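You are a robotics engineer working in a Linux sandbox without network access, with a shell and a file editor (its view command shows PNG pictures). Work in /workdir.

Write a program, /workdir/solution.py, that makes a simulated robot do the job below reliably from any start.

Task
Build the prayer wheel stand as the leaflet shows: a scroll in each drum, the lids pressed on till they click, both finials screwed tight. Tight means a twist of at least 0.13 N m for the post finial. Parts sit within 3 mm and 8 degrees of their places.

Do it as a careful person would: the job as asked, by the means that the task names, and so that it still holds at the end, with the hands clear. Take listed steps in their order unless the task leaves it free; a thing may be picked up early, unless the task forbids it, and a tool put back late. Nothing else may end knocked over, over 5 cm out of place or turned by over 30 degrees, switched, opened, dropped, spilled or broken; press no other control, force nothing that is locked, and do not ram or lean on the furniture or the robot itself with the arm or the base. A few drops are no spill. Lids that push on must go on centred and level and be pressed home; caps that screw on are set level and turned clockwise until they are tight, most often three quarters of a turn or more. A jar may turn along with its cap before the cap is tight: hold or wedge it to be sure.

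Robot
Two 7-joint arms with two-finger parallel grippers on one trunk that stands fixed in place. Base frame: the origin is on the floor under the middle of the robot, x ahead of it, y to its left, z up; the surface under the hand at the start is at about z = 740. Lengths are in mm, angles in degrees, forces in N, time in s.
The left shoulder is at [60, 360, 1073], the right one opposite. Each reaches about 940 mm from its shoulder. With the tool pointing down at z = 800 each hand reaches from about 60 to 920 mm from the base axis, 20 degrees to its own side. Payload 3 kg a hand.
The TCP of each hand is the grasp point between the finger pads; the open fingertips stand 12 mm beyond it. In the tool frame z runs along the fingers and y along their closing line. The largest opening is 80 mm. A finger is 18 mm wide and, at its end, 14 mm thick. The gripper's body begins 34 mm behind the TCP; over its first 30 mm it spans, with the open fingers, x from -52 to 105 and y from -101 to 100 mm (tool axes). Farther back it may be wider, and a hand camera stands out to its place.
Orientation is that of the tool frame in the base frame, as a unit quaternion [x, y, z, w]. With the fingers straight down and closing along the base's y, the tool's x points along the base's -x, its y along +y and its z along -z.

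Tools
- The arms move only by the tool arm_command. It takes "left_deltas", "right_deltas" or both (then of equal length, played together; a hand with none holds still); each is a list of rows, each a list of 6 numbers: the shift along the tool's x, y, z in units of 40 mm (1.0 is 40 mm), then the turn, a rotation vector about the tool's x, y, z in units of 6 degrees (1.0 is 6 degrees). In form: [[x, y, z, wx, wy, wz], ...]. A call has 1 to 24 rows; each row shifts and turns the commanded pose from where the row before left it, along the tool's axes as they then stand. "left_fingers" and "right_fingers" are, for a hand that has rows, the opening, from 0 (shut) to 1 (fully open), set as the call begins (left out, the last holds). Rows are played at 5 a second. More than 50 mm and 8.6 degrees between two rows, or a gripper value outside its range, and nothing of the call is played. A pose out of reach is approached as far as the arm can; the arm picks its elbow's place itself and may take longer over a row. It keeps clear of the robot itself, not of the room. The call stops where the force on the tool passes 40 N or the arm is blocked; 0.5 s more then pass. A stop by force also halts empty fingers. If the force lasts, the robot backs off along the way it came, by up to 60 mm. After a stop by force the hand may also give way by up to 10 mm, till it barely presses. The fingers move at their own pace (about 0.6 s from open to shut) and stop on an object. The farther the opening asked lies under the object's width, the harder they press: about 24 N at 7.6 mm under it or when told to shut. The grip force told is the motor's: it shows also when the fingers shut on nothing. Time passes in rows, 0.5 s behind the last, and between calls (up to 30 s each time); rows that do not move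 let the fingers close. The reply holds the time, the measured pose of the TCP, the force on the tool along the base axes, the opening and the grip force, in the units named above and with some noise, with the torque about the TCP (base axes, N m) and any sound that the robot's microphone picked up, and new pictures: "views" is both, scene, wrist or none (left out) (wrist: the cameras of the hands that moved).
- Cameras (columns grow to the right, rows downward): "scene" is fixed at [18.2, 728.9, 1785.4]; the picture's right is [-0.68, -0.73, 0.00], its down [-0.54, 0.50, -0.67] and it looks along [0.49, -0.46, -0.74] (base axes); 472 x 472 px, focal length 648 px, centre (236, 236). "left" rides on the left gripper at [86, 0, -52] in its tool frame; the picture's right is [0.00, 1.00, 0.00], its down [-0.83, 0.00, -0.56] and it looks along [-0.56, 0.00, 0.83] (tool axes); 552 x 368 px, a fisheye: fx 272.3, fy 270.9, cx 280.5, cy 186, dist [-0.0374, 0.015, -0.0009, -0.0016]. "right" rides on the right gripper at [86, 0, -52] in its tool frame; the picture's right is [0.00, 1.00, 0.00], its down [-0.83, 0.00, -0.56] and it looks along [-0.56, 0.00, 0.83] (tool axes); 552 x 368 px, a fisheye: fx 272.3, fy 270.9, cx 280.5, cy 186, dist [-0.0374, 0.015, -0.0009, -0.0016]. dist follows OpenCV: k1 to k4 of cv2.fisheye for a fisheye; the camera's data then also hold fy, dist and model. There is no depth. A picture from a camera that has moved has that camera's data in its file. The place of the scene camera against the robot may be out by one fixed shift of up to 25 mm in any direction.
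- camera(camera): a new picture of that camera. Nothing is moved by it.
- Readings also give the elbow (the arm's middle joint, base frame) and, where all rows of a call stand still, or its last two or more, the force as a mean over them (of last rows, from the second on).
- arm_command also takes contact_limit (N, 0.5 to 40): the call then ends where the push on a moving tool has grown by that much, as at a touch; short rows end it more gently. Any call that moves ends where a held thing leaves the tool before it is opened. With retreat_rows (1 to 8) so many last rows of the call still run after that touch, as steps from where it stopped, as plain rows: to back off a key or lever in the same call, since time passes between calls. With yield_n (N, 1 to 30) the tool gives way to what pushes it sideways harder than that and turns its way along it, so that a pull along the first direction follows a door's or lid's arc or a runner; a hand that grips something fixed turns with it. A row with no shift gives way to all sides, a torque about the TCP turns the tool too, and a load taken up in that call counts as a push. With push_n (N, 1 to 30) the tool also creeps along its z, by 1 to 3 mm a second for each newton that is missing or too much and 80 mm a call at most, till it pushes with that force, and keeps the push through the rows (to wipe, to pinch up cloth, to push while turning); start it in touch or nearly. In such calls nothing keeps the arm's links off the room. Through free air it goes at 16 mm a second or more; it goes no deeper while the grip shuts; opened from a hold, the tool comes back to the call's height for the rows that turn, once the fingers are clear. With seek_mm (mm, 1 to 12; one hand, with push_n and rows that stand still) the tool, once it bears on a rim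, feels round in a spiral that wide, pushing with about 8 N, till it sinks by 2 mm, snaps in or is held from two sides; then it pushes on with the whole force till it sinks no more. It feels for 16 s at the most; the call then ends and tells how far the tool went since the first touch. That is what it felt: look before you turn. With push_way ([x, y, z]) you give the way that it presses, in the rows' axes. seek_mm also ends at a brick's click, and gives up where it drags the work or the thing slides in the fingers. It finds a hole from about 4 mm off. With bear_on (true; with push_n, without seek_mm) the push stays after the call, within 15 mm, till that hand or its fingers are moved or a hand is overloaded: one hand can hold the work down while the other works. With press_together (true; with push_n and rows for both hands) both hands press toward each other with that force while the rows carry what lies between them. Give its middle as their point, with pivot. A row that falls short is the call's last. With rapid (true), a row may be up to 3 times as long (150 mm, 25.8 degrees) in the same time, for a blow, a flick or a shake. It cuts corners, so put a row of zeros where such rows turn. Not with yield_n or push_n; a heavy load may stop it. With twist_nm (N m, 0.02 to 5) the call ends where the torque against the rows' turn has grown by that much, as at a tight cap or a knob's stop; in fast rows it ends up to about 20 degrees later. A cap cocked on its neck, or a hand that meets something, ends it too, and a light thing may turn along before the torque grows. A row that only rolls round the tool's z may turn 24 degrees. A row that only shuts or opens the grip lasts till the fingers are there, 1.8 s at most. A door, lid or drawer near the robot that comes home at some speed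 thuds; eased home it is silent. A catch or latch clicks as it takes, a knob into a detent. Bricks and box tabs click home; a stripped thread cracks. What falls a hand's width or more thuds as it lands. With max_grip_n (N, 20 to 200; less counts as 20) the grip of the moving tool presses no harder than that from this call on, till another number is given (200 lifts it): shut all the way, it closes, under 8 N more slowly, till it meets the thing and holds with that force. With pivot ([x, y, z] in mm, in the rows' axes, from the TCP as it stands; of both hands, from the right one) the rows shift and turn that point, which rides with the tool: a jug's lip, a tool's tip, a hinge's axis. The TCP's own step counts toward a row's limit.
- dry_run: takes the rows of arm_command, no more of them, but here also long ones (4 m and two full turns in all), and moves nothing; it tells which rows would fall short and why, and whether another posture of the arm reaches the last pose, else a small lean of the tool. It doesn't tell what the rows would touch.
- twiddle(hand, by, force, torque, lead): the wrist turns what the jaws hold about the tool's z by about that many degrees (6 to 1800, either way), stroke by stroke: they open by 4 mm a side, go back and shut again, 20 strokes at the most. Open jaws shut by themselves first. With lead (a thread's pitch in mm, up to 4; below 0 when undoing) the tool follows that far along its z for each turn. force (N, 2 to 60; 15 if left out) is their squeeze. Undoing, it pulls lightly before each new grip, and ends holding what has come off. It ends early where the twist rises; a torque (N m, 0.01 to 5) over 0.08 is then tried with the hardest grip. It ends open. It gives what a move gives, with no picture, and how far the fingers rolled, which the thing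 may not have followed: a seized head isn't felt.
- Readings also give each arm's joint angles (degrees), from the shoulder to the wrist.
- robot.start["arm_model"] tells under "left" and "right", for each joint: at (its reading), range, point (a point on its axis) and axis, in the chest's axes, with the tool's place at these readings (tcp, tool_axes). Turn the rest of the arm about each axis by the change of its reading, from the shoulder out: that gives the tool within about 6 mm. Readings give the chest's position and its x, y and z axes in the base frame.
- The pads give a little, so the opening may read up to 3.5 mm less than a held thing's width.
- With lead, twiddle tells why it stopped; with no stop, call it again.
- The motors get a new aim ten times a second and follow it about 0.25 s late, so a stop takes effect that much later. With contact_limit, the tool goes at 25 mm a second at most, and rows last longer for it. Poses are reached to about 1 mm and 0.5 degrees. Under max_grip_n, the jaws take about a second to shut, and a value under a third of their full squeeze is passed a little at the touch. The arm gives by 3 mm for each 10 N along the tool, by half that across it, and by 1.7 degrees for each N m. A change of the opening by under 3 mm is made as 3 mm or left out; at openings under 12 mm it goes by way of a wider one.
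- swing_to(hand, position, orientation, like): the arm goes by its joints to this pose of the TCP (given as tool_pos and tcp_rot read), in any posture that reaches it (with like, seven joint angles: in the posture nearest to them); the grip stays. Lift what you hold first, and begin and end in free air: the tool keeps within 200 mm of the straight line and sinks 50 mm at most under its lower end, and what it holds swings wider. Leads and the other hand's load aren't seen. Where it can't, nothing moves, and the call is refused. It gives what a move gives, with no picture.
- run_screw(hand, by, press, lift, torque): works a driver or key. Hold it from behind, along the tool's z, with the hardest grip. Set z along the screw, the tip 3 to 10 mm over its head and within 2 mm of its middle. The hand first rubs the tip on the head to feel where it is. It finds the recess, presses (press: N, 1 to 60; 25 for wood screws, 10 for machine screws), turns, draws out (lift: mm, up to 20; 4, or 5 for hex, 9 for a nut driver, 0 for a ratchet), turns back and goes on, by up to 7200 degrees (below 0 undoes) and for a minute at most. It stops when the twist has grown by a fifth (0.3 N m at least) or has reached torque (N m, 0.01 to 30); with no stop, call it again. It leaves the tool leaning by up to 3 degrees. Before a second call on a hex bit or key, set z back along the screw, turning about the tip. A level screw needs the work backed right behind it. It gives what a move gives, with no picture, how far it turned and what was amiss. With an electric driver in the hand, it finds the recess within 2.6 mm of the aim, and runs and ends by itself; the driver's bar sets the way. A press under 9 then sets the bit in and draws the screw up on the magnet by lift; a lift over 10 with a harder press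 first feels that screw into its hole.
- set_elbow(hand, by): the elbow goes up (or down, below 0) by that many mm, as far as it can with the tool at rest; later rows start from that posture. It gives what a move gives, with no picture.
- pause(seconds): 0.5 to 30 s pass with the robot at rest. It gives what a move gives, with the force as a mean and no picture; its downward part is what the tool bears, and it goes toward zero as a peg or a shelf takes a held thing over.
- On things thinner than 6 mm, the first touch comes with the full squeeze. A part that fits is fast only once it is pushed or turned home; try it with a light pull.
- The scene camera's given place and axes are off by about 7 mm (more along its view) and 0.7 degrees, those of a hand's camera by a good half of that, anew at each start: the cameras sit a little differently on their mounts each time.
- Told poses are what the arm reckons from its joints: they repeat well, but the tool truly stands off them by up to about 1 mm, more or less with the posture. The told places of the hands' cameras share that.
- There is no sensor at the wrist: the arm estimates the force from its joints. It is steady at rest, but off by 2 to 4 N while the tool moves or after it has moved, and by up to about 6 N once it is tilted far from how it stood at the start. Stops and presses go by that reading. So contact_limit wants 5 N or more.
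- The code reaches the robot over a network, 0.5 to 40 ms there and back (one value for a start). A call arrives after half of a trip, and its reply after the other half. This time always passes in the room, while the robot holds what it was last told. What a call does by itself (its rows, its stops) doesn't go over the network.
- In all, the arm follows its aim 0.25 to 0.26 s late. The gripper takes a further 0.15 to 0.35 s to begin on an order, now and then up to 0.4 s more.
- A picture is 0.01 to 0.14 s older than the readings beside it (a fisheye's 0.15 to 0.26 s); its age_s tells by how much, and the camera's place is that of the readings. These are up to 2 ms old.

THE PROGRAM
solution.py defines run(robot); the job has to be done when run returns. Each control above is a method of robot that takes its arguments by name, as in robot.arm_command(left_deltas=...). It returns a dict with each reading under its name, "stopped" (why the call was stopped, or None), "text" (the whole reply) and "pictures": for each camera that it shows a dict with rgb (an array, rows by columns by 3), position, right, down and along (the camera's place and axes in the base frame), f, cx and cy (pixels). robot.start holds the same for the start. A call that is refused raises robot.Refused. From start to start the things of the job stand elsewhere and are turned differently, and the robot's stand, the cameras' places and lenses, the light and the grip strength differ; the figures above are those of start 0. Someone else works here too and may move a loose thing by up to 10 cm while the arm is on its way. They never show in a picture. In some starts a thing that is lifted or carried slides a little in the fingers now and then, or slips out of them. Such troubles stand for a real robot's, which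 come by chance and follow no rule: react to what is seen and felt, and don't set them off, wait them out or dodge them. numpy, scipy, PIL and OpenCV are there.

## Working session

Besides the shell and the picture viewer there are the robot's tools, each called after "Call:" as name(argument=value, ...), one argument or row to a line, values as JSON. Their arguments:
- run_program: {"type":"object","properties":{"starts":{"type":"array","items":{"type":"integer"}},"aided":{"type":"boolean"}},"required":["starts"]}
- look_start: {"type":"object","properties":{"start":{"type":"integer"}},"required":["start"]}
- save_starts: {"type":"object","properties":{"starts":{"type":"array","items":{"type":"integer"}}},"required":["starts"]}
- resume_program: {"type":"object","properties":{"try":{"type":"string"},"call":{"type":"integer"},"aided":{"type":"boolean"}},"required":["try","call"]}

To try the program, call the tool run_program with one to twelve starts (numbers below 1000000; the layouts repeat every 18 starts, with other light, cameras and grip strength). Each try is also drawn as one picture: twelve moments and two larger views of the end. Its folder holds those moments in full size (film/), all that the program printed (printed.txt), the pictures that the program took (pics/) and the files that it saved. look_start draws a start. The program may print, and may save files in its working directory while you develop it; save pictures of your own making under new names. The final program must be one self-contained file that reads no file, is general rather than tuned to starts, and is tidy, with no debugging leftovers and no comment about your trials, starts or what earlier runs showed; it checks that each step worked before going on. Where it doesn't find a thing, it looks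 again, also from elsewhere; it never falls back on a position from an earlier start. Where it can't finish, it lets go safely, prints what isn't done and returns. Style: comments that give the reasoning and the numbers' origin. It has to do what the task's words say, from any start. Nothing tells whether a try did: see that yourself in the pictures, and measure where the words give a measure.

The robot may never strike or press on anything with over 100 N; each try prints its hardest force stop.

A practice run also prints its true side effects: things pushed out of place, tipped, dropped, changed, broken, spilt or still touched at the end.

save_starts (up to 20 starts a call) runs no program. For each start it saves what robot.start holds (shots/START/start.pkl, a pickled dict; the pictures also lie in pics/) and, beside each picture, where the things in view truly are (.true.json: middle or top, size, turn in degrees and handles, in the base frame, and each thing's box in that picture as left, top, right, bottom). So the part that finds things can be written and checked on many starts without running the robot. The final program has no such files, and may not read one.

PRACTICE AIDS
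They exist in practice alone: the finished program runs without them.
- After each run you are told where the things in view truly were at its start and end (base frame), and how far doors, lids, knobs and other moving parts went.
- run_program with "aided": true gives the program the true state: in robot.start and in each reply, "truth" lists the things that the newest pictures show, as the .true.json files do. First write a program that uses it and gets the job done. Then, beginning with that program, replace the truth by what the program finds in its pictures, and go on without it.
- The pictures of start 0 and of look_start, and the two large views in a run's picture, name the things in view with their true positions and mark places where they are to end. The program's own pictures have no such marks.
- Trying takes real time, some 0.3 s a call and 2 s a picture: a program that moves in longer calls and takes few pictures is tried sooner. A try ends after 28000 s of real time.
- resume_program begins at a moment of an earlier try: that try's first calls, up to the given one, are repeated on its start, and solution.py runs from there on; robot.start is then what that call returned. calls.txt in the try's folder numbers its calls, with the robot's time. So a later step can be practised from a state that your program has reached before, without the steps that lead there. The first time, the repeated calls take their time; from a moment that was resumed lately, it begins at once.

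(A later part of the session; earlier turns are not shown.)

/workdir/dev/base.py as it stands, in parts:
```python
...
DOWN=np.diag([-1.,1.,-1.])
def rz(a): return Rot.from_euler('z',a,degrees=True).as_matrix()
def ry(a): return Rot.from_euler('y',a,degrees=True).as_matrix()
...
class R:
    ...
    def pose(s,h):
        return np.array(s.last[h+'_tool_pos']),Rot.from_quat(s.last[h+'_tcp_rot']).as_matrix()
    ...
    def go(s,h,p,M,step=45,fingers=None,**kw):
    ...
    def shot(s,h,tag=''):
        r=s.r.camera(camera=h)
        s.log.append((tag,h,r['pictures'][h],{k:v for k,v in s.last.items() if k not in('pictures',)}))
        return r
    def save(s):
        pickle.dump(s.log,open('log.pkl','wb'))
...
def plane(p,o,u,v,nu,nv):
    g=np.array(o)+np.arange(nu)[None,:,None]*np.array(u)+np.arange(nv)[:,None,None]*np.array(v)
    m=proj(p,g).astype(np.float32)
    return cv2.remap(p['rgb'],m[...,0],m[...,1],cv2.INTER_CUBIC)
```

View /workdir/dev/leaf.png

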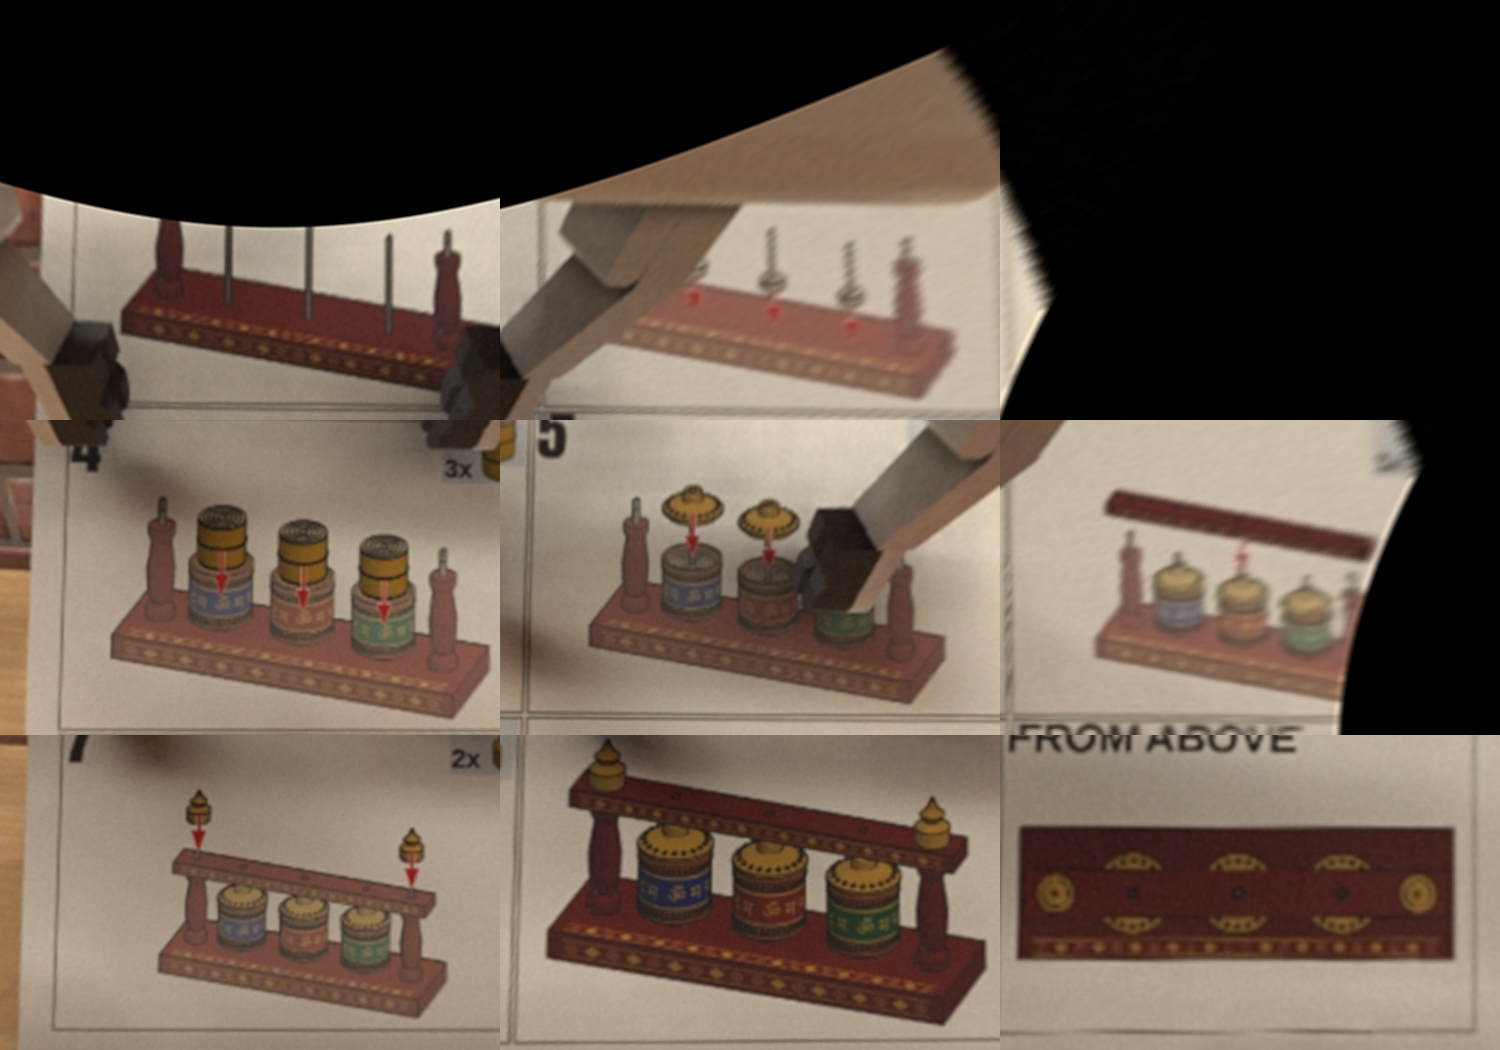

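View /workdir/dev/m0.png

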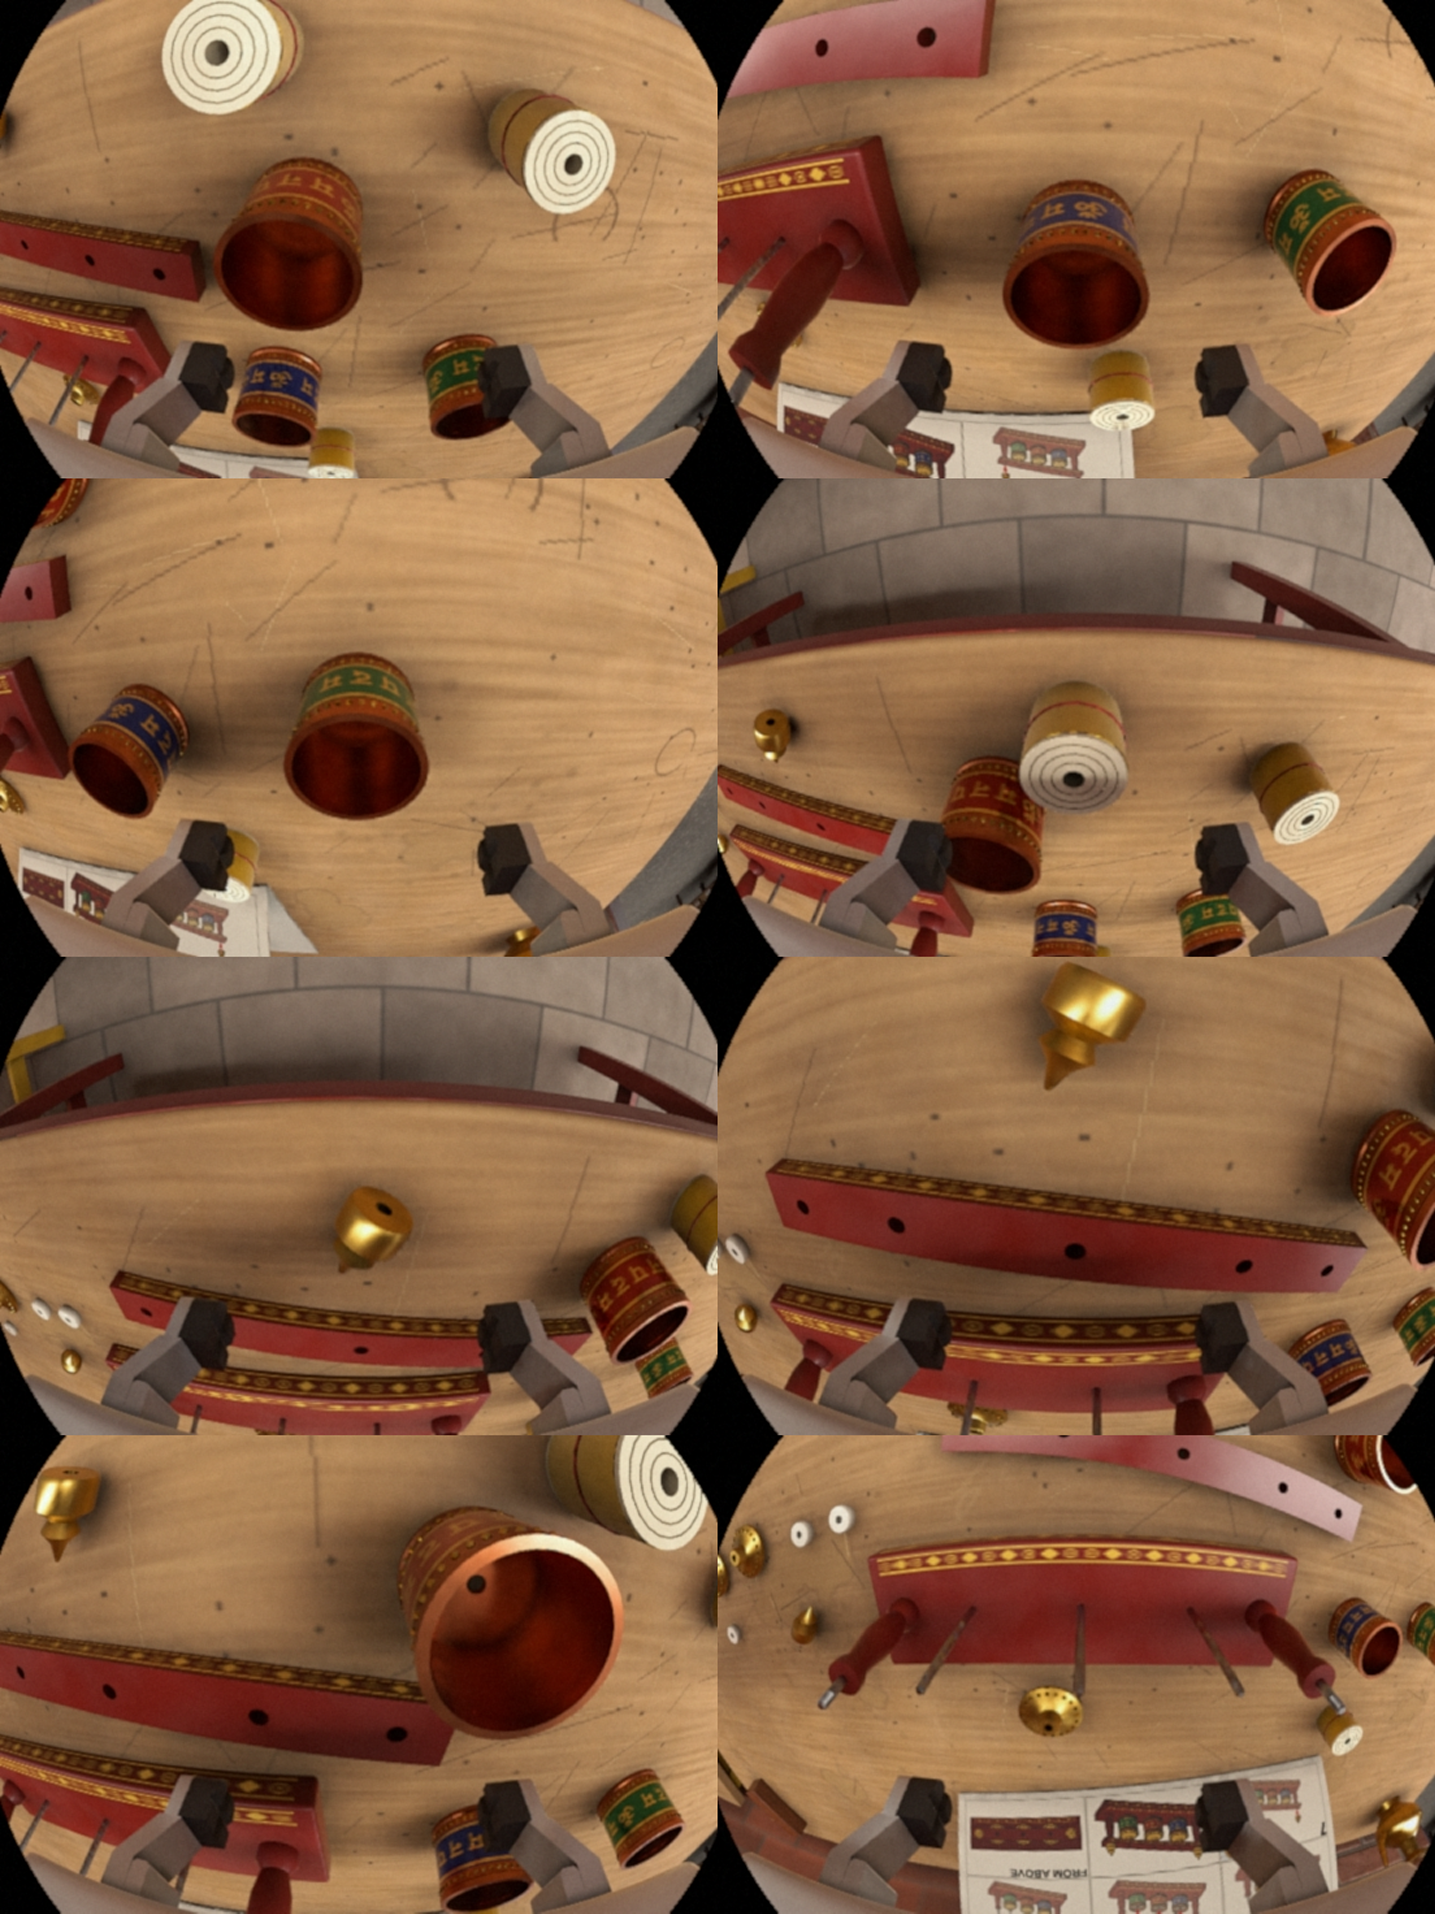

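View /workdir/dev/m1.png

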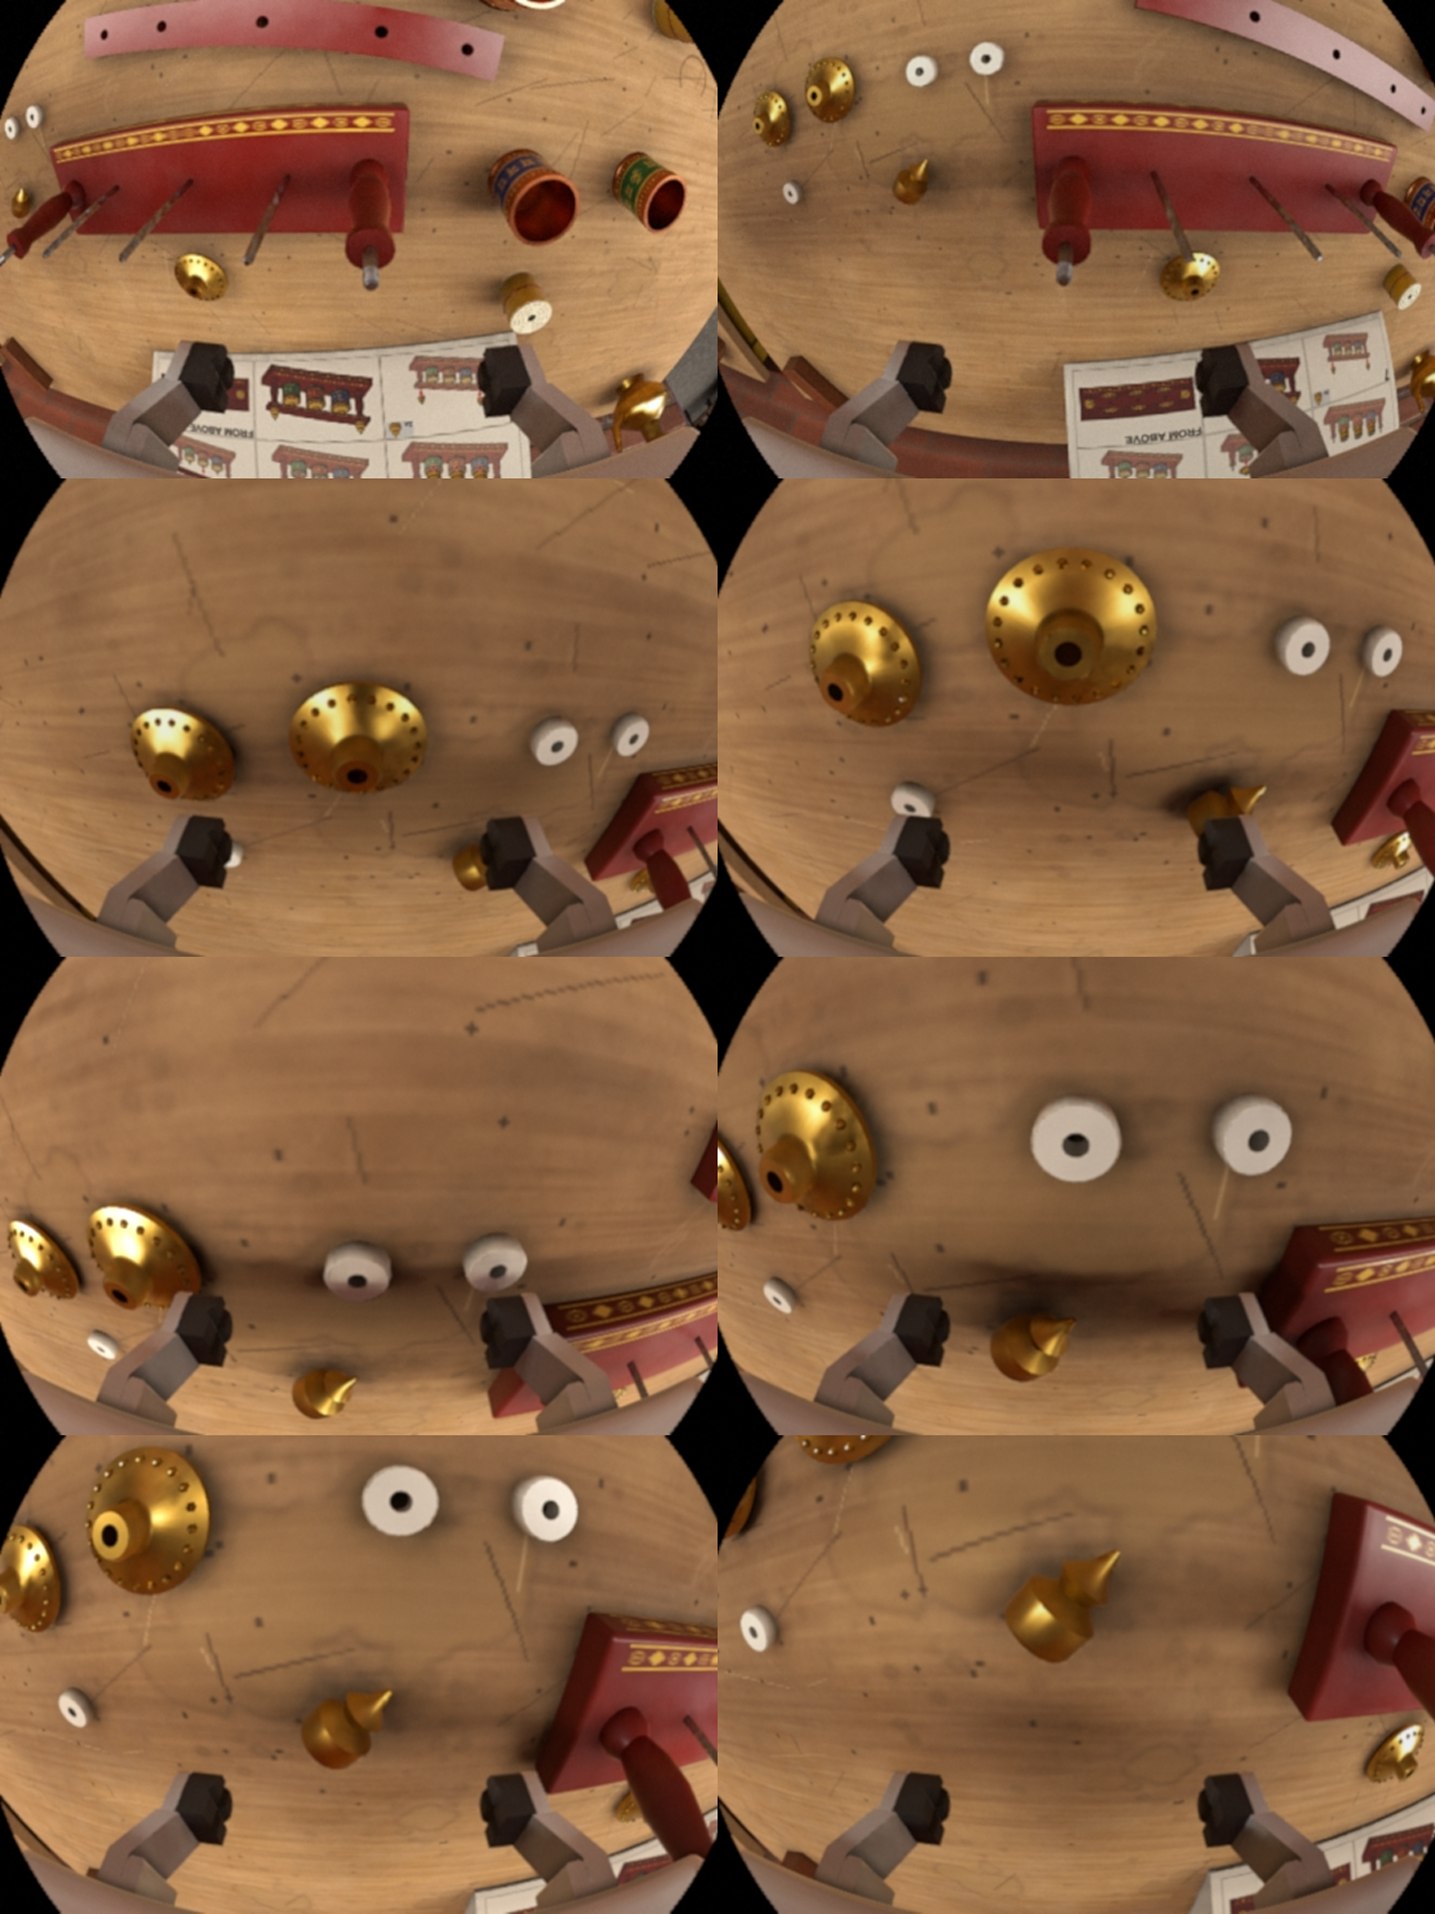

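```bash
cd /workdir; cat > dev/t3.py <<'E'
import sys,json; sys.path.insert(0,'dev')
from base import *
ims=[]
for s in range(18):
    st=pickle.load(open(f'shots/{s}/start.pkl','rb'))
    p=st['pictures']['left']
    im=plane(p,[1150,750,745],[0,-2.5,0],[-2.5,0,0],480,320)
    ims.append(im)
M=np.vstack([np.hstack(ims[i:i+4]) for i in (0,4,8,12)]+[np.hstack(ims[16:]+ims[:2])])
cv2.imwrite('dev/m.png',M[...,::-1])
E
python3 dev/t3.py
```

```text
(no output)
```

View /workdir/dev/m.png

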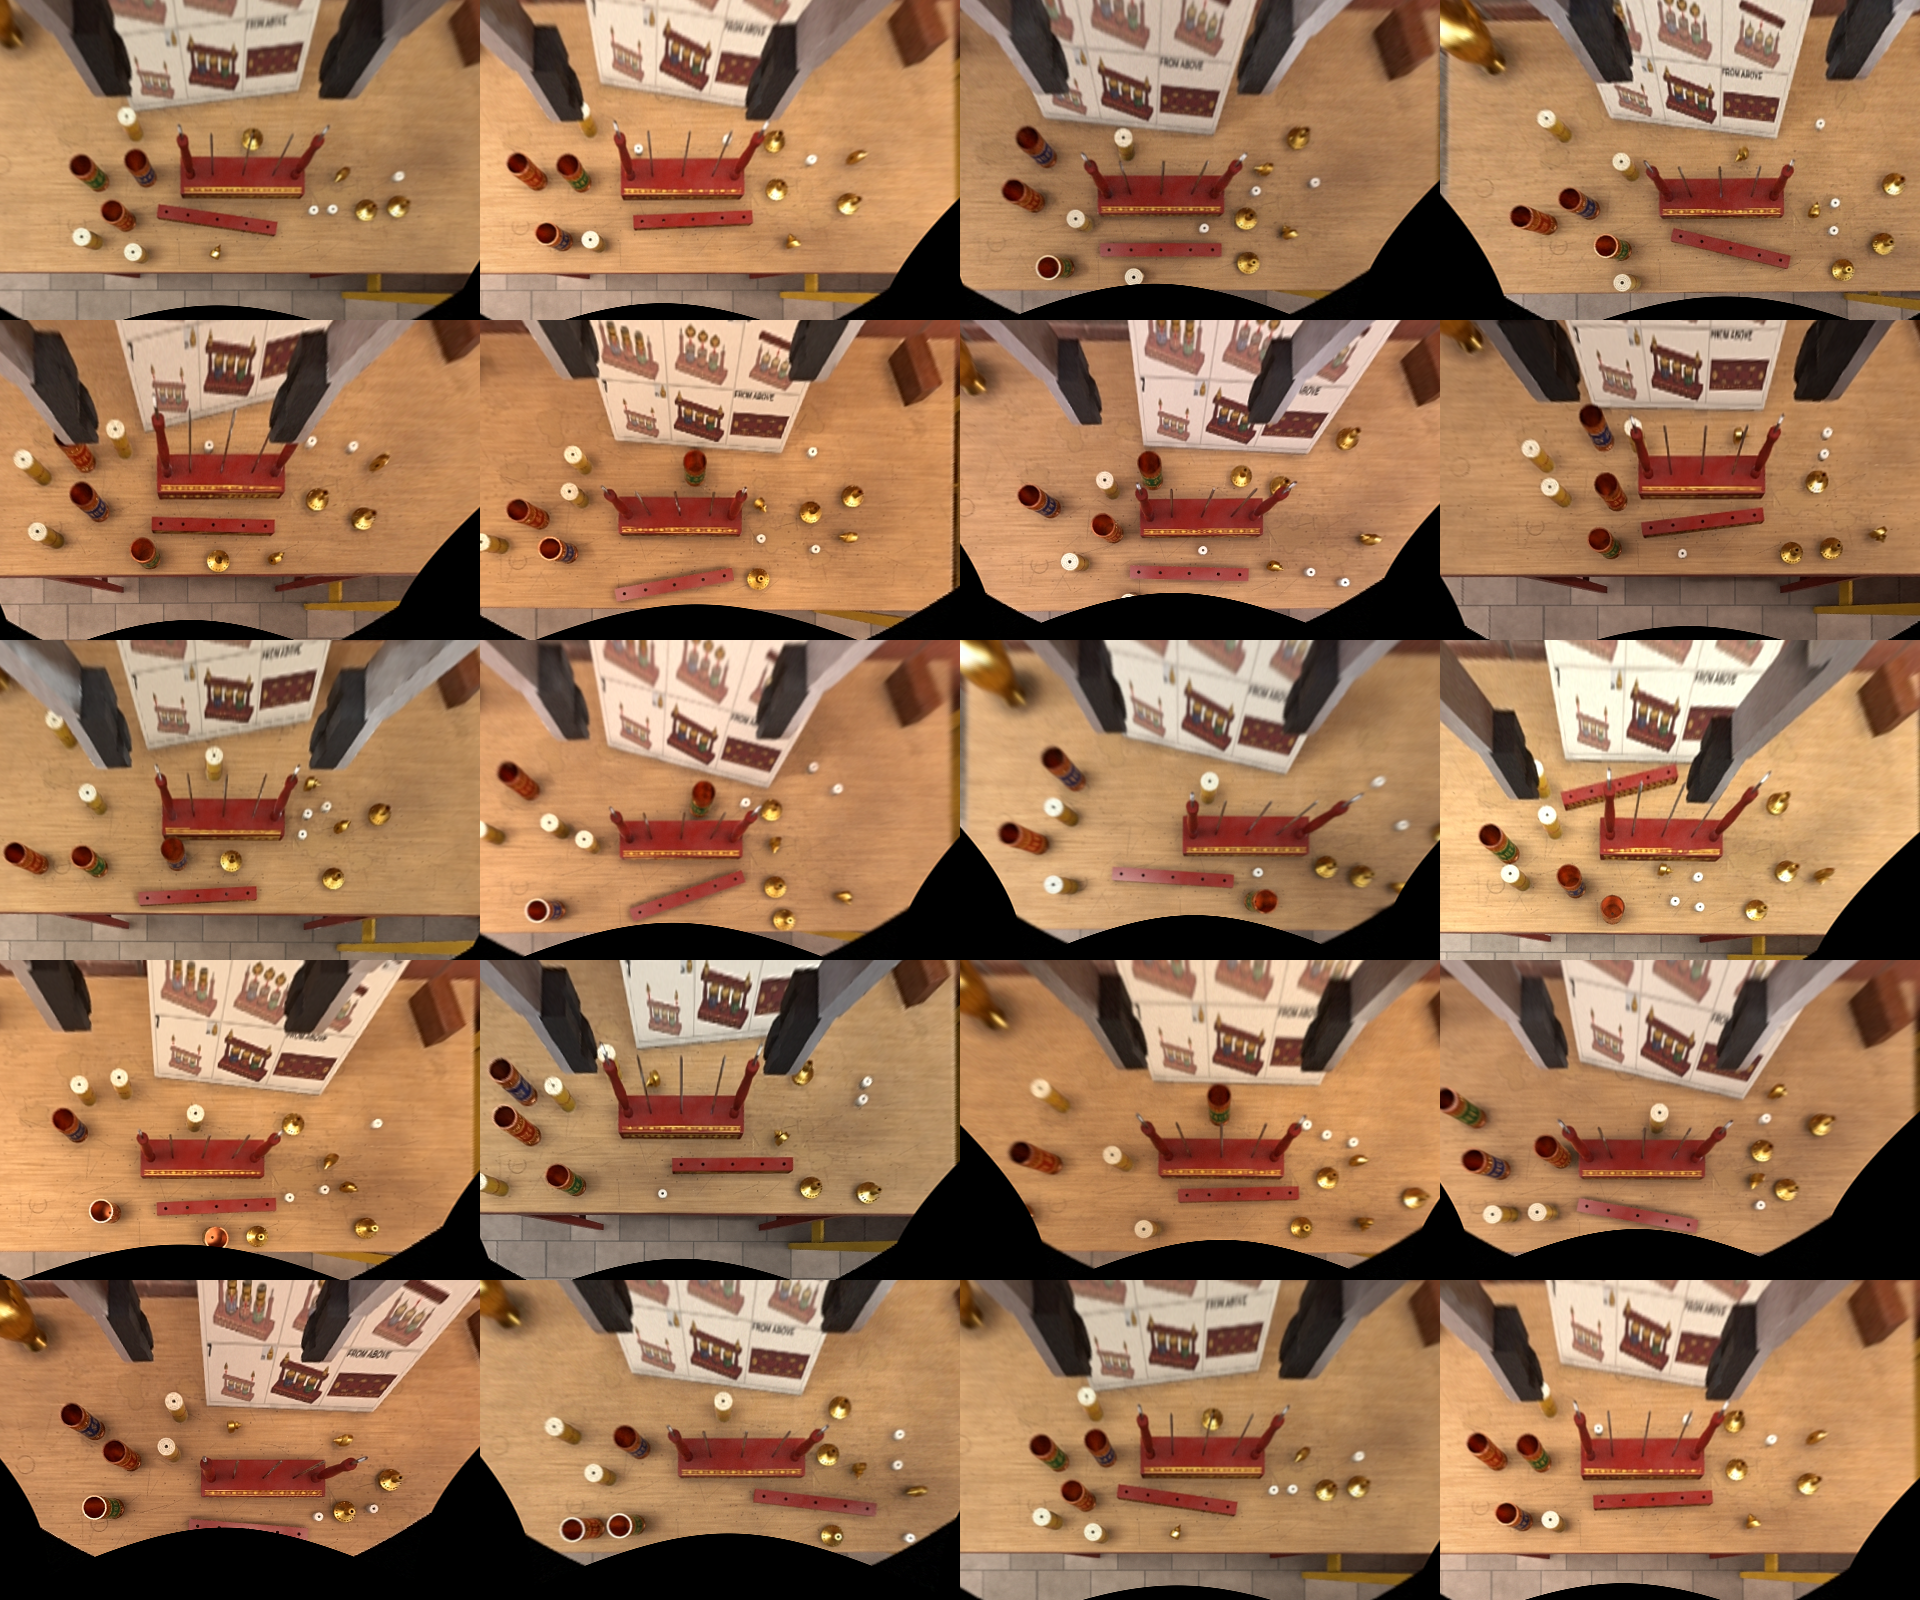

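View /workdir/dev/scenes1.png

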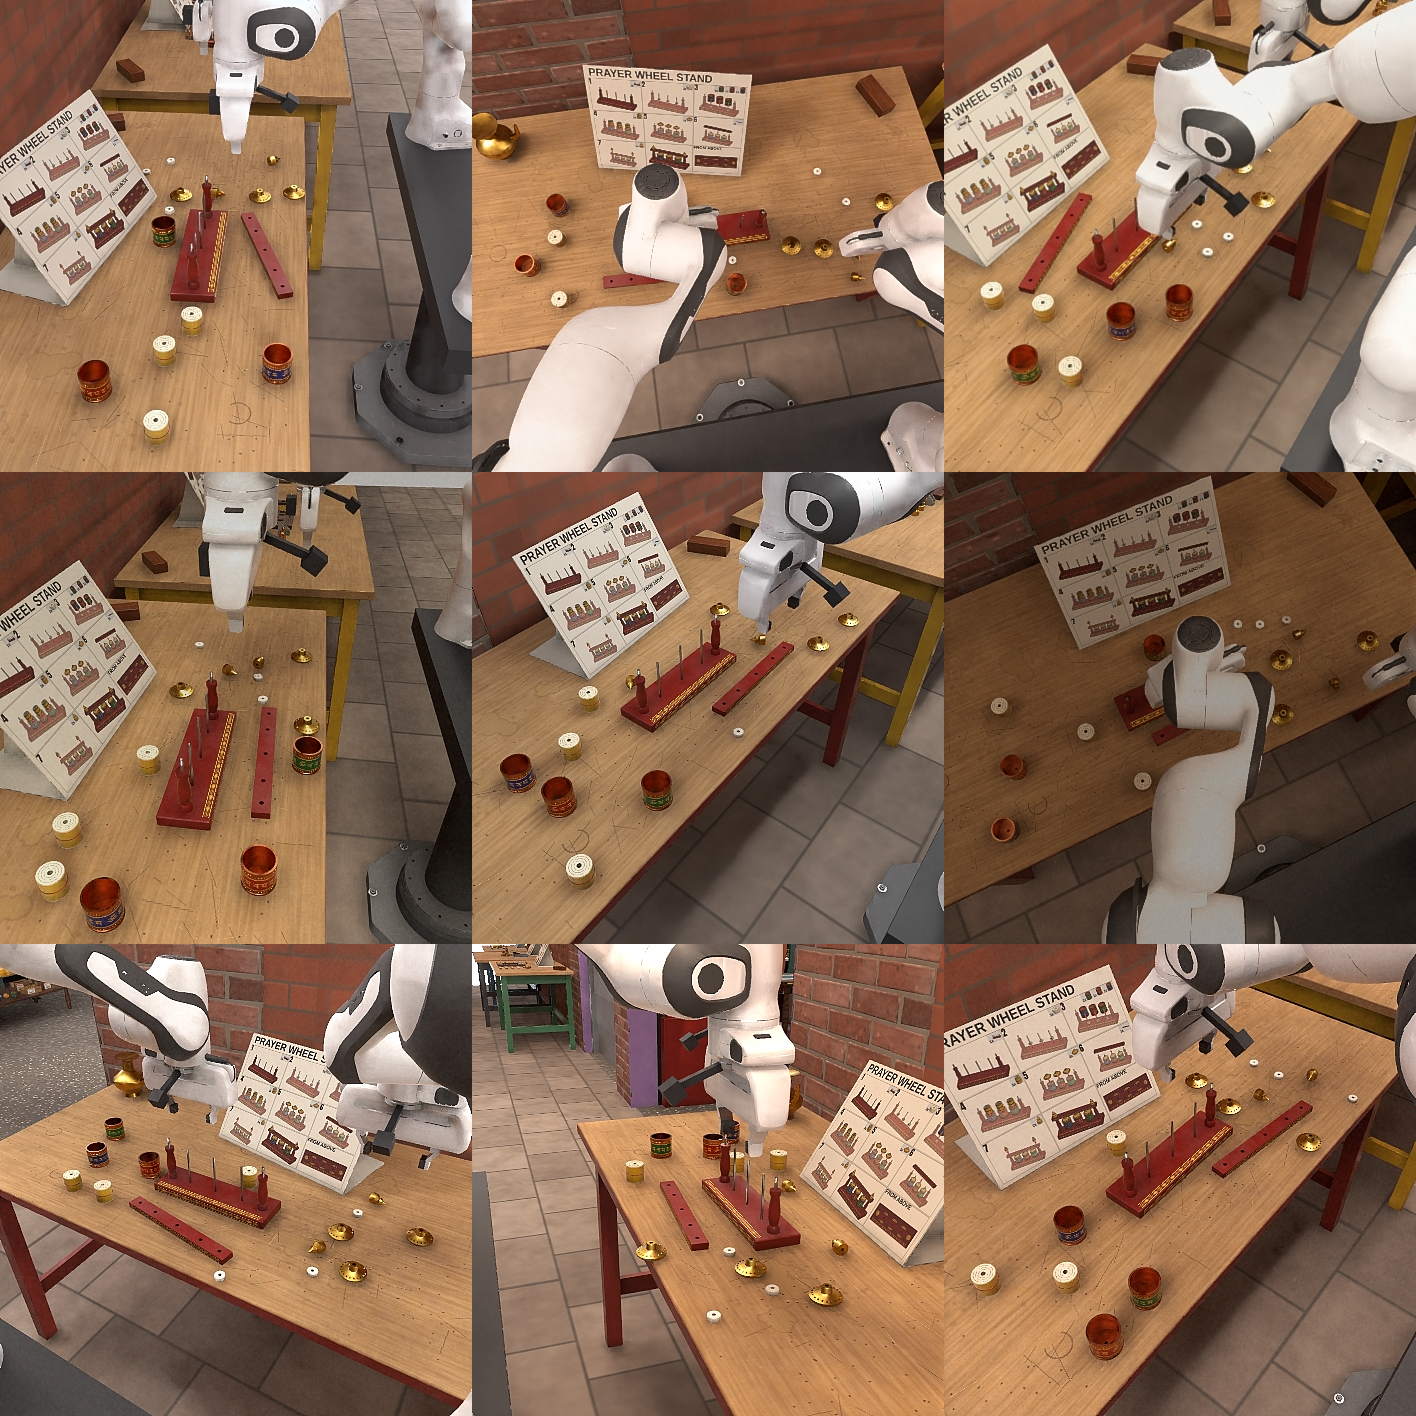

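```bash
cd /workdir; cat dev/base.py > solution.py; cat >> solution.py <<'E'
CAM=np.array([86,0,-52.])
def view(r,h,tgt,yaw,tilt,dist,tag):
    M=rz(yaw)@ry(tilt)@DOWN
    al=M@np.array([-0.56,0,0.83])
    c=np.array(tgt)-al*dist
    r.go(h,c-M@CAM,M)
    r.last=r.r.pause(seconds=0.5)
    r.shot(h,tag)
def run(robot):
    r=R(robot)
    tr=robot.start['truth']
    b=[t for t in tr if t['name']=='wheel stand base'][0]
    bx,by=b['centre'][:2]
    r.go('left',[600,400,950],DOWN)
    p0,_=r.pose('left')
    print('zero rows')
    for i in range(3):
        r.last=robot.arm_command(left_deltas=[[0]*6]); print((r.pose('left')[0]-p0).round(2),r.last['left_tcp_rot'],r.last['left_force'],r.last['time'])
    for i in range(2):
        r.last=robot.pause(seconds=1); print('pause',(r.pose('left')[0]-p0).round(2),r.last['left_tcp_rot'],r.last['left_force'])
    for d in (0.2,0.5,1,3,10):
        for sg in (1,1,1,-1,-1,-1):
            r.last=robot.arm_command(left_deltas=[[0,sg*d/40,0,0,0,0]]); print(sg*d,(r.pose('left')[0]-p0).round(2),r.last['left_tcp_rot'],r.last['left_force'])
    a=robot.dry_run(left_deltas=[[-8,0,0,0,0,0]]); print(a)
    a=robot.dry_run(left_deltas=[[-2,0,0,0,0,0]]); print(a)
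    a=robot.dry_run(left_deltas=[[-2,0,0,0,0,0],[0,0,0,0,0,30],[0,0,0,0,0,30]]); print(a)
    for h,tgt in (('left',[620,480,740]),('right',[620,-250,740])):
        for yaw,tilt,dist in ((0,0,300),(0,25,280),(45,0,300),(90,0,300),(90,25,260),(0,10,220),(-45,0,300),(-90,0,300),(-90,25,260),(0,-15,330)):
            view(r,h,tgt,yaw,tilt,dist,'cal')
        if h=='left':
            r.go('left',[bx,by,1000],DOWN)
            for yaw in (0,45,90,-45,-90):
                for dy in (-100,0,100):
                    view(r,h,[bx,by+dy,860],yaw,0,150,'base')
            r.go('left',[500,500,1000],DOWN)
    r.save()
E
```

```text
(no output)
```

Call:
run_program(
  starts=[0],
  aided=true,
)

```text
start 0: the program ran to its end; ended at 134 s after 146 calls; force stops 0; side effects: none; picture: runs/005_start0/film.png
truly, at the start (base frame, mm): shell bearing ring middle [627.0, -77.0, 744.0], turned 99.0 degrees; blue prayer drum middle [709.0, 390.0, 765.0], turned 55.0 degrees; mantra scroll middle [545.0, 516.0, 760.0], turned 3.0 degrees; shell bearing ring middle [710.0, -243.0, 744.0], turned 15.0 degrees; red prayer drum middle [598.0, 441.0, 765.0], turned 6.0 degrees; mantra scroll middle [511.0, 401.0, 760.0], turned -148.0 degrees; shell bearing ring middle [624.0, -29.0, 744.0], turned -44.0 degrees; green prayer drum middle [697.0, 509.0, 765.0], turned 130.0 degrees; mantra scroll middle [818.0, 416.0, 760.0], turned 158.0 degrees; top beam middle [597.0, 211.0, 747.0], turned -98.0 degrees; drum lid middle [802.0, 124.0, 753.0], turned 165.0 degrees; drum lid middle [635.0, -243.0, 753.0], turned 95.0 degrees; drum lid middle [625.0, -162.0, 753.0], turned 113.0 degrees; post finial middle [520.0, 211.0, 753.0], turned -18.0 degrees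; post finial middle [703.0, -91.0, 753.0], turned 137.0 degrees; wheel stand base middle [700.0, 150.0, 805.0], turned -90.0 degrees
truly, at the end (base frame, mm): shell bearing ring middle [627.0, -77.0, 744.0], turned 99.0 degrees; blue prayer drum middle [709.0, 390.0, 765.0], turned 55.0 degrees; mantra scroll middle [545.0, 516.0, 760.0], turned 3.0 degrees; shell bearing ring middle [710.0, -243.0, 744.0], turned 15.0 degrees; red prayer drum middle [598.0, 441.0, 765.0], turned 6.0 degrees; mantra scroll middle [511.0, 401.0, 760.0], turned -148.0 degrees; shell bearing ring middle [624.0, -29.0, 744.0], turned -44.0 degrees; green prayer drum middle [697.0, 509.0, 765.0], turned 130.0 degrees; mantra scroll middle [818.0, 416.0, 760.0], turned 158.0 degrees; top beam middle [597.0, 211.0, 747.0], turned -98.0 degrees; drum lid middle [802.0, 124.0, 753.0], turned 165.0 degrees; drum lid middle [635.0, -243.0, 753.0], turned 95.0 degrees; drum lid middle [625.0, -162.0, 753.0], turned 113.0 degrees; post finial middle [520.0, 211.0, 753.0], turned -18.0 degrees; post finial middle [703.0, -91.0, 753.0], turned 137.0 degrees
0.0 None t 69.2
left go [701.4 151.4 932.5] err [ 0.3 -1.4 -0.1] ang [ 0.04 -0.11 -0.23] F [1.4, 0.2, 1.4] op 80.0 None t 72.1
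left go [701.4 251.4 932.5] err [-0.2  0.3  0.9] ang [ 0.04 -0.11 -0.08] F [1.2, -1.1, -0.2] op 80.0 None t 74.4
left go [700.   52.  932.5] err [ 0.9  2.6 -1. ] ang [-0.08  0.24  0.16] F [0.1, -0.6, -0.6] op 80.0 None t 77.9
left go [700.  152.  932.5] err [-0.6 -3.   0.5] ang [0.   0.16 0.08] F [-0.9, 0.9, -0.6] op 80.0 None t 80.8
left go [700.  252.  932.5] err [1.1 0.4 1.1] ang [ 0.08 -0.24  0.  ] F [-0.4, -0.3, 0.6] op 80.0 None t 83.1
left go [701.4  48.6 932.5] err [-0.4  0.4  0.6] ang [ 0.11 -0.04  0.08] F [0.0, 1.6, -1.0] op 80.0 None t 88.2
left go [701.4 148.6 932.5] err [0.2 0.1 0.2] ang [-0.04 -0.11 -0.03] F [2.4, 1.1, 0.6] op 80.0 None t 90.4
left go [701.4 248.6 932.5] err [0.2 0.5 0.4] ang [-0.19 -0.17 -0.03] F [0.7, 0.8, 0.1] op 80.0 None t 92.7
left go [700.   48.  932.5] err [0.8 2.4 0.1] ang [-0.08  0.08 -0.  ] F [-1.8, -0.7, 1.3] op 80.0 None t 96.2
left go [700.  148.  932.5] err [-0.7 -1.2 -0.4] ang [-0.16 -0.   -0.16] F [-0.3, -0.6, 0.1] op 80.0 None t 98.3
left go [700.  248.  932.5] err [ 0.2 -2.8 -0.1] ang [-0.08  0.08 -0.  ] F [0.6, 0.4, -0.9] op 80.0 None t 101.2
left go [ 500.  500. 1000.] err [-0.3  0.6 -0.4] ang [ 0.   -0.34  0.  ] F [1.6, -0.6, 0.8] op 80.0 None t 105.3
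right go [ 538. -250.  937.] err [-0.7 -0.6  0.5] ang [ 0.   -0.11  0.  ] F [1.6, -0.8, 0.4] op 80.0 None t 106.6
right go [ 632.1 -250.   933.4] err [ 0.4 -0.6  0.1] ang [-0.2   0.07  0.16] F [0.4, -0.9, -0.2] op 80.0 None t 109.0
right go [ 562. -308.  937.] err [-0.5 -0.7 -0.7] ang [0.11 0.04 0.13] F [0.7, 0.7, 2.2] op 80.0 None t 112.0
right go [ 620. -332.  937.] err [ 0.3  0.1 -0.7] ang [ 0.08  0.4  -0.08] F [-0.4, -0.5, 1.2] op 80.0 None t 114.7
right go [ 620.  -234.8  913.6] err [-0.1 -1.2  0.6] ang [ 0.07 -0.4   0.09] F [1.1, 0.2, 0.6] op 80.0 None t 117.0
right go [ 606.  -250.   875.1] err [0.1 0.4 0.3] ang [-0.13 -0.13 -0.22] F [-0.2, 0.1, -0.5] op 80.0 None t 121.0
right go [ 562. -192.  937.] err [-0.  -0.2 -0.3] ang [ 0.34  0.23 -0.03] F [0.0, -1.0, 0.4] op 80.0 None t 123.7
right go [ 620. -168.  937.] err [-0.1 -0.1  0.5] ang [-0.16 -0.   -0.32] F [-0.3, -0.1, 0.3] op 80.0 None t 126.6
right go [ 620.  -265.2  913.6] err [-0.3 -0.4  0.3] ang [-0.09 -0.22 -0.13] F [-0.8, 0.5, 1.7] op 80.0 None t 128.9
right go [ 467.1 -250.   928.8] err [-0.7  0.   0.2] ang [ 0.1  -0.29  0.13] F [0.8, 0.7, 1.6] op 80.0 None t 133.1
```

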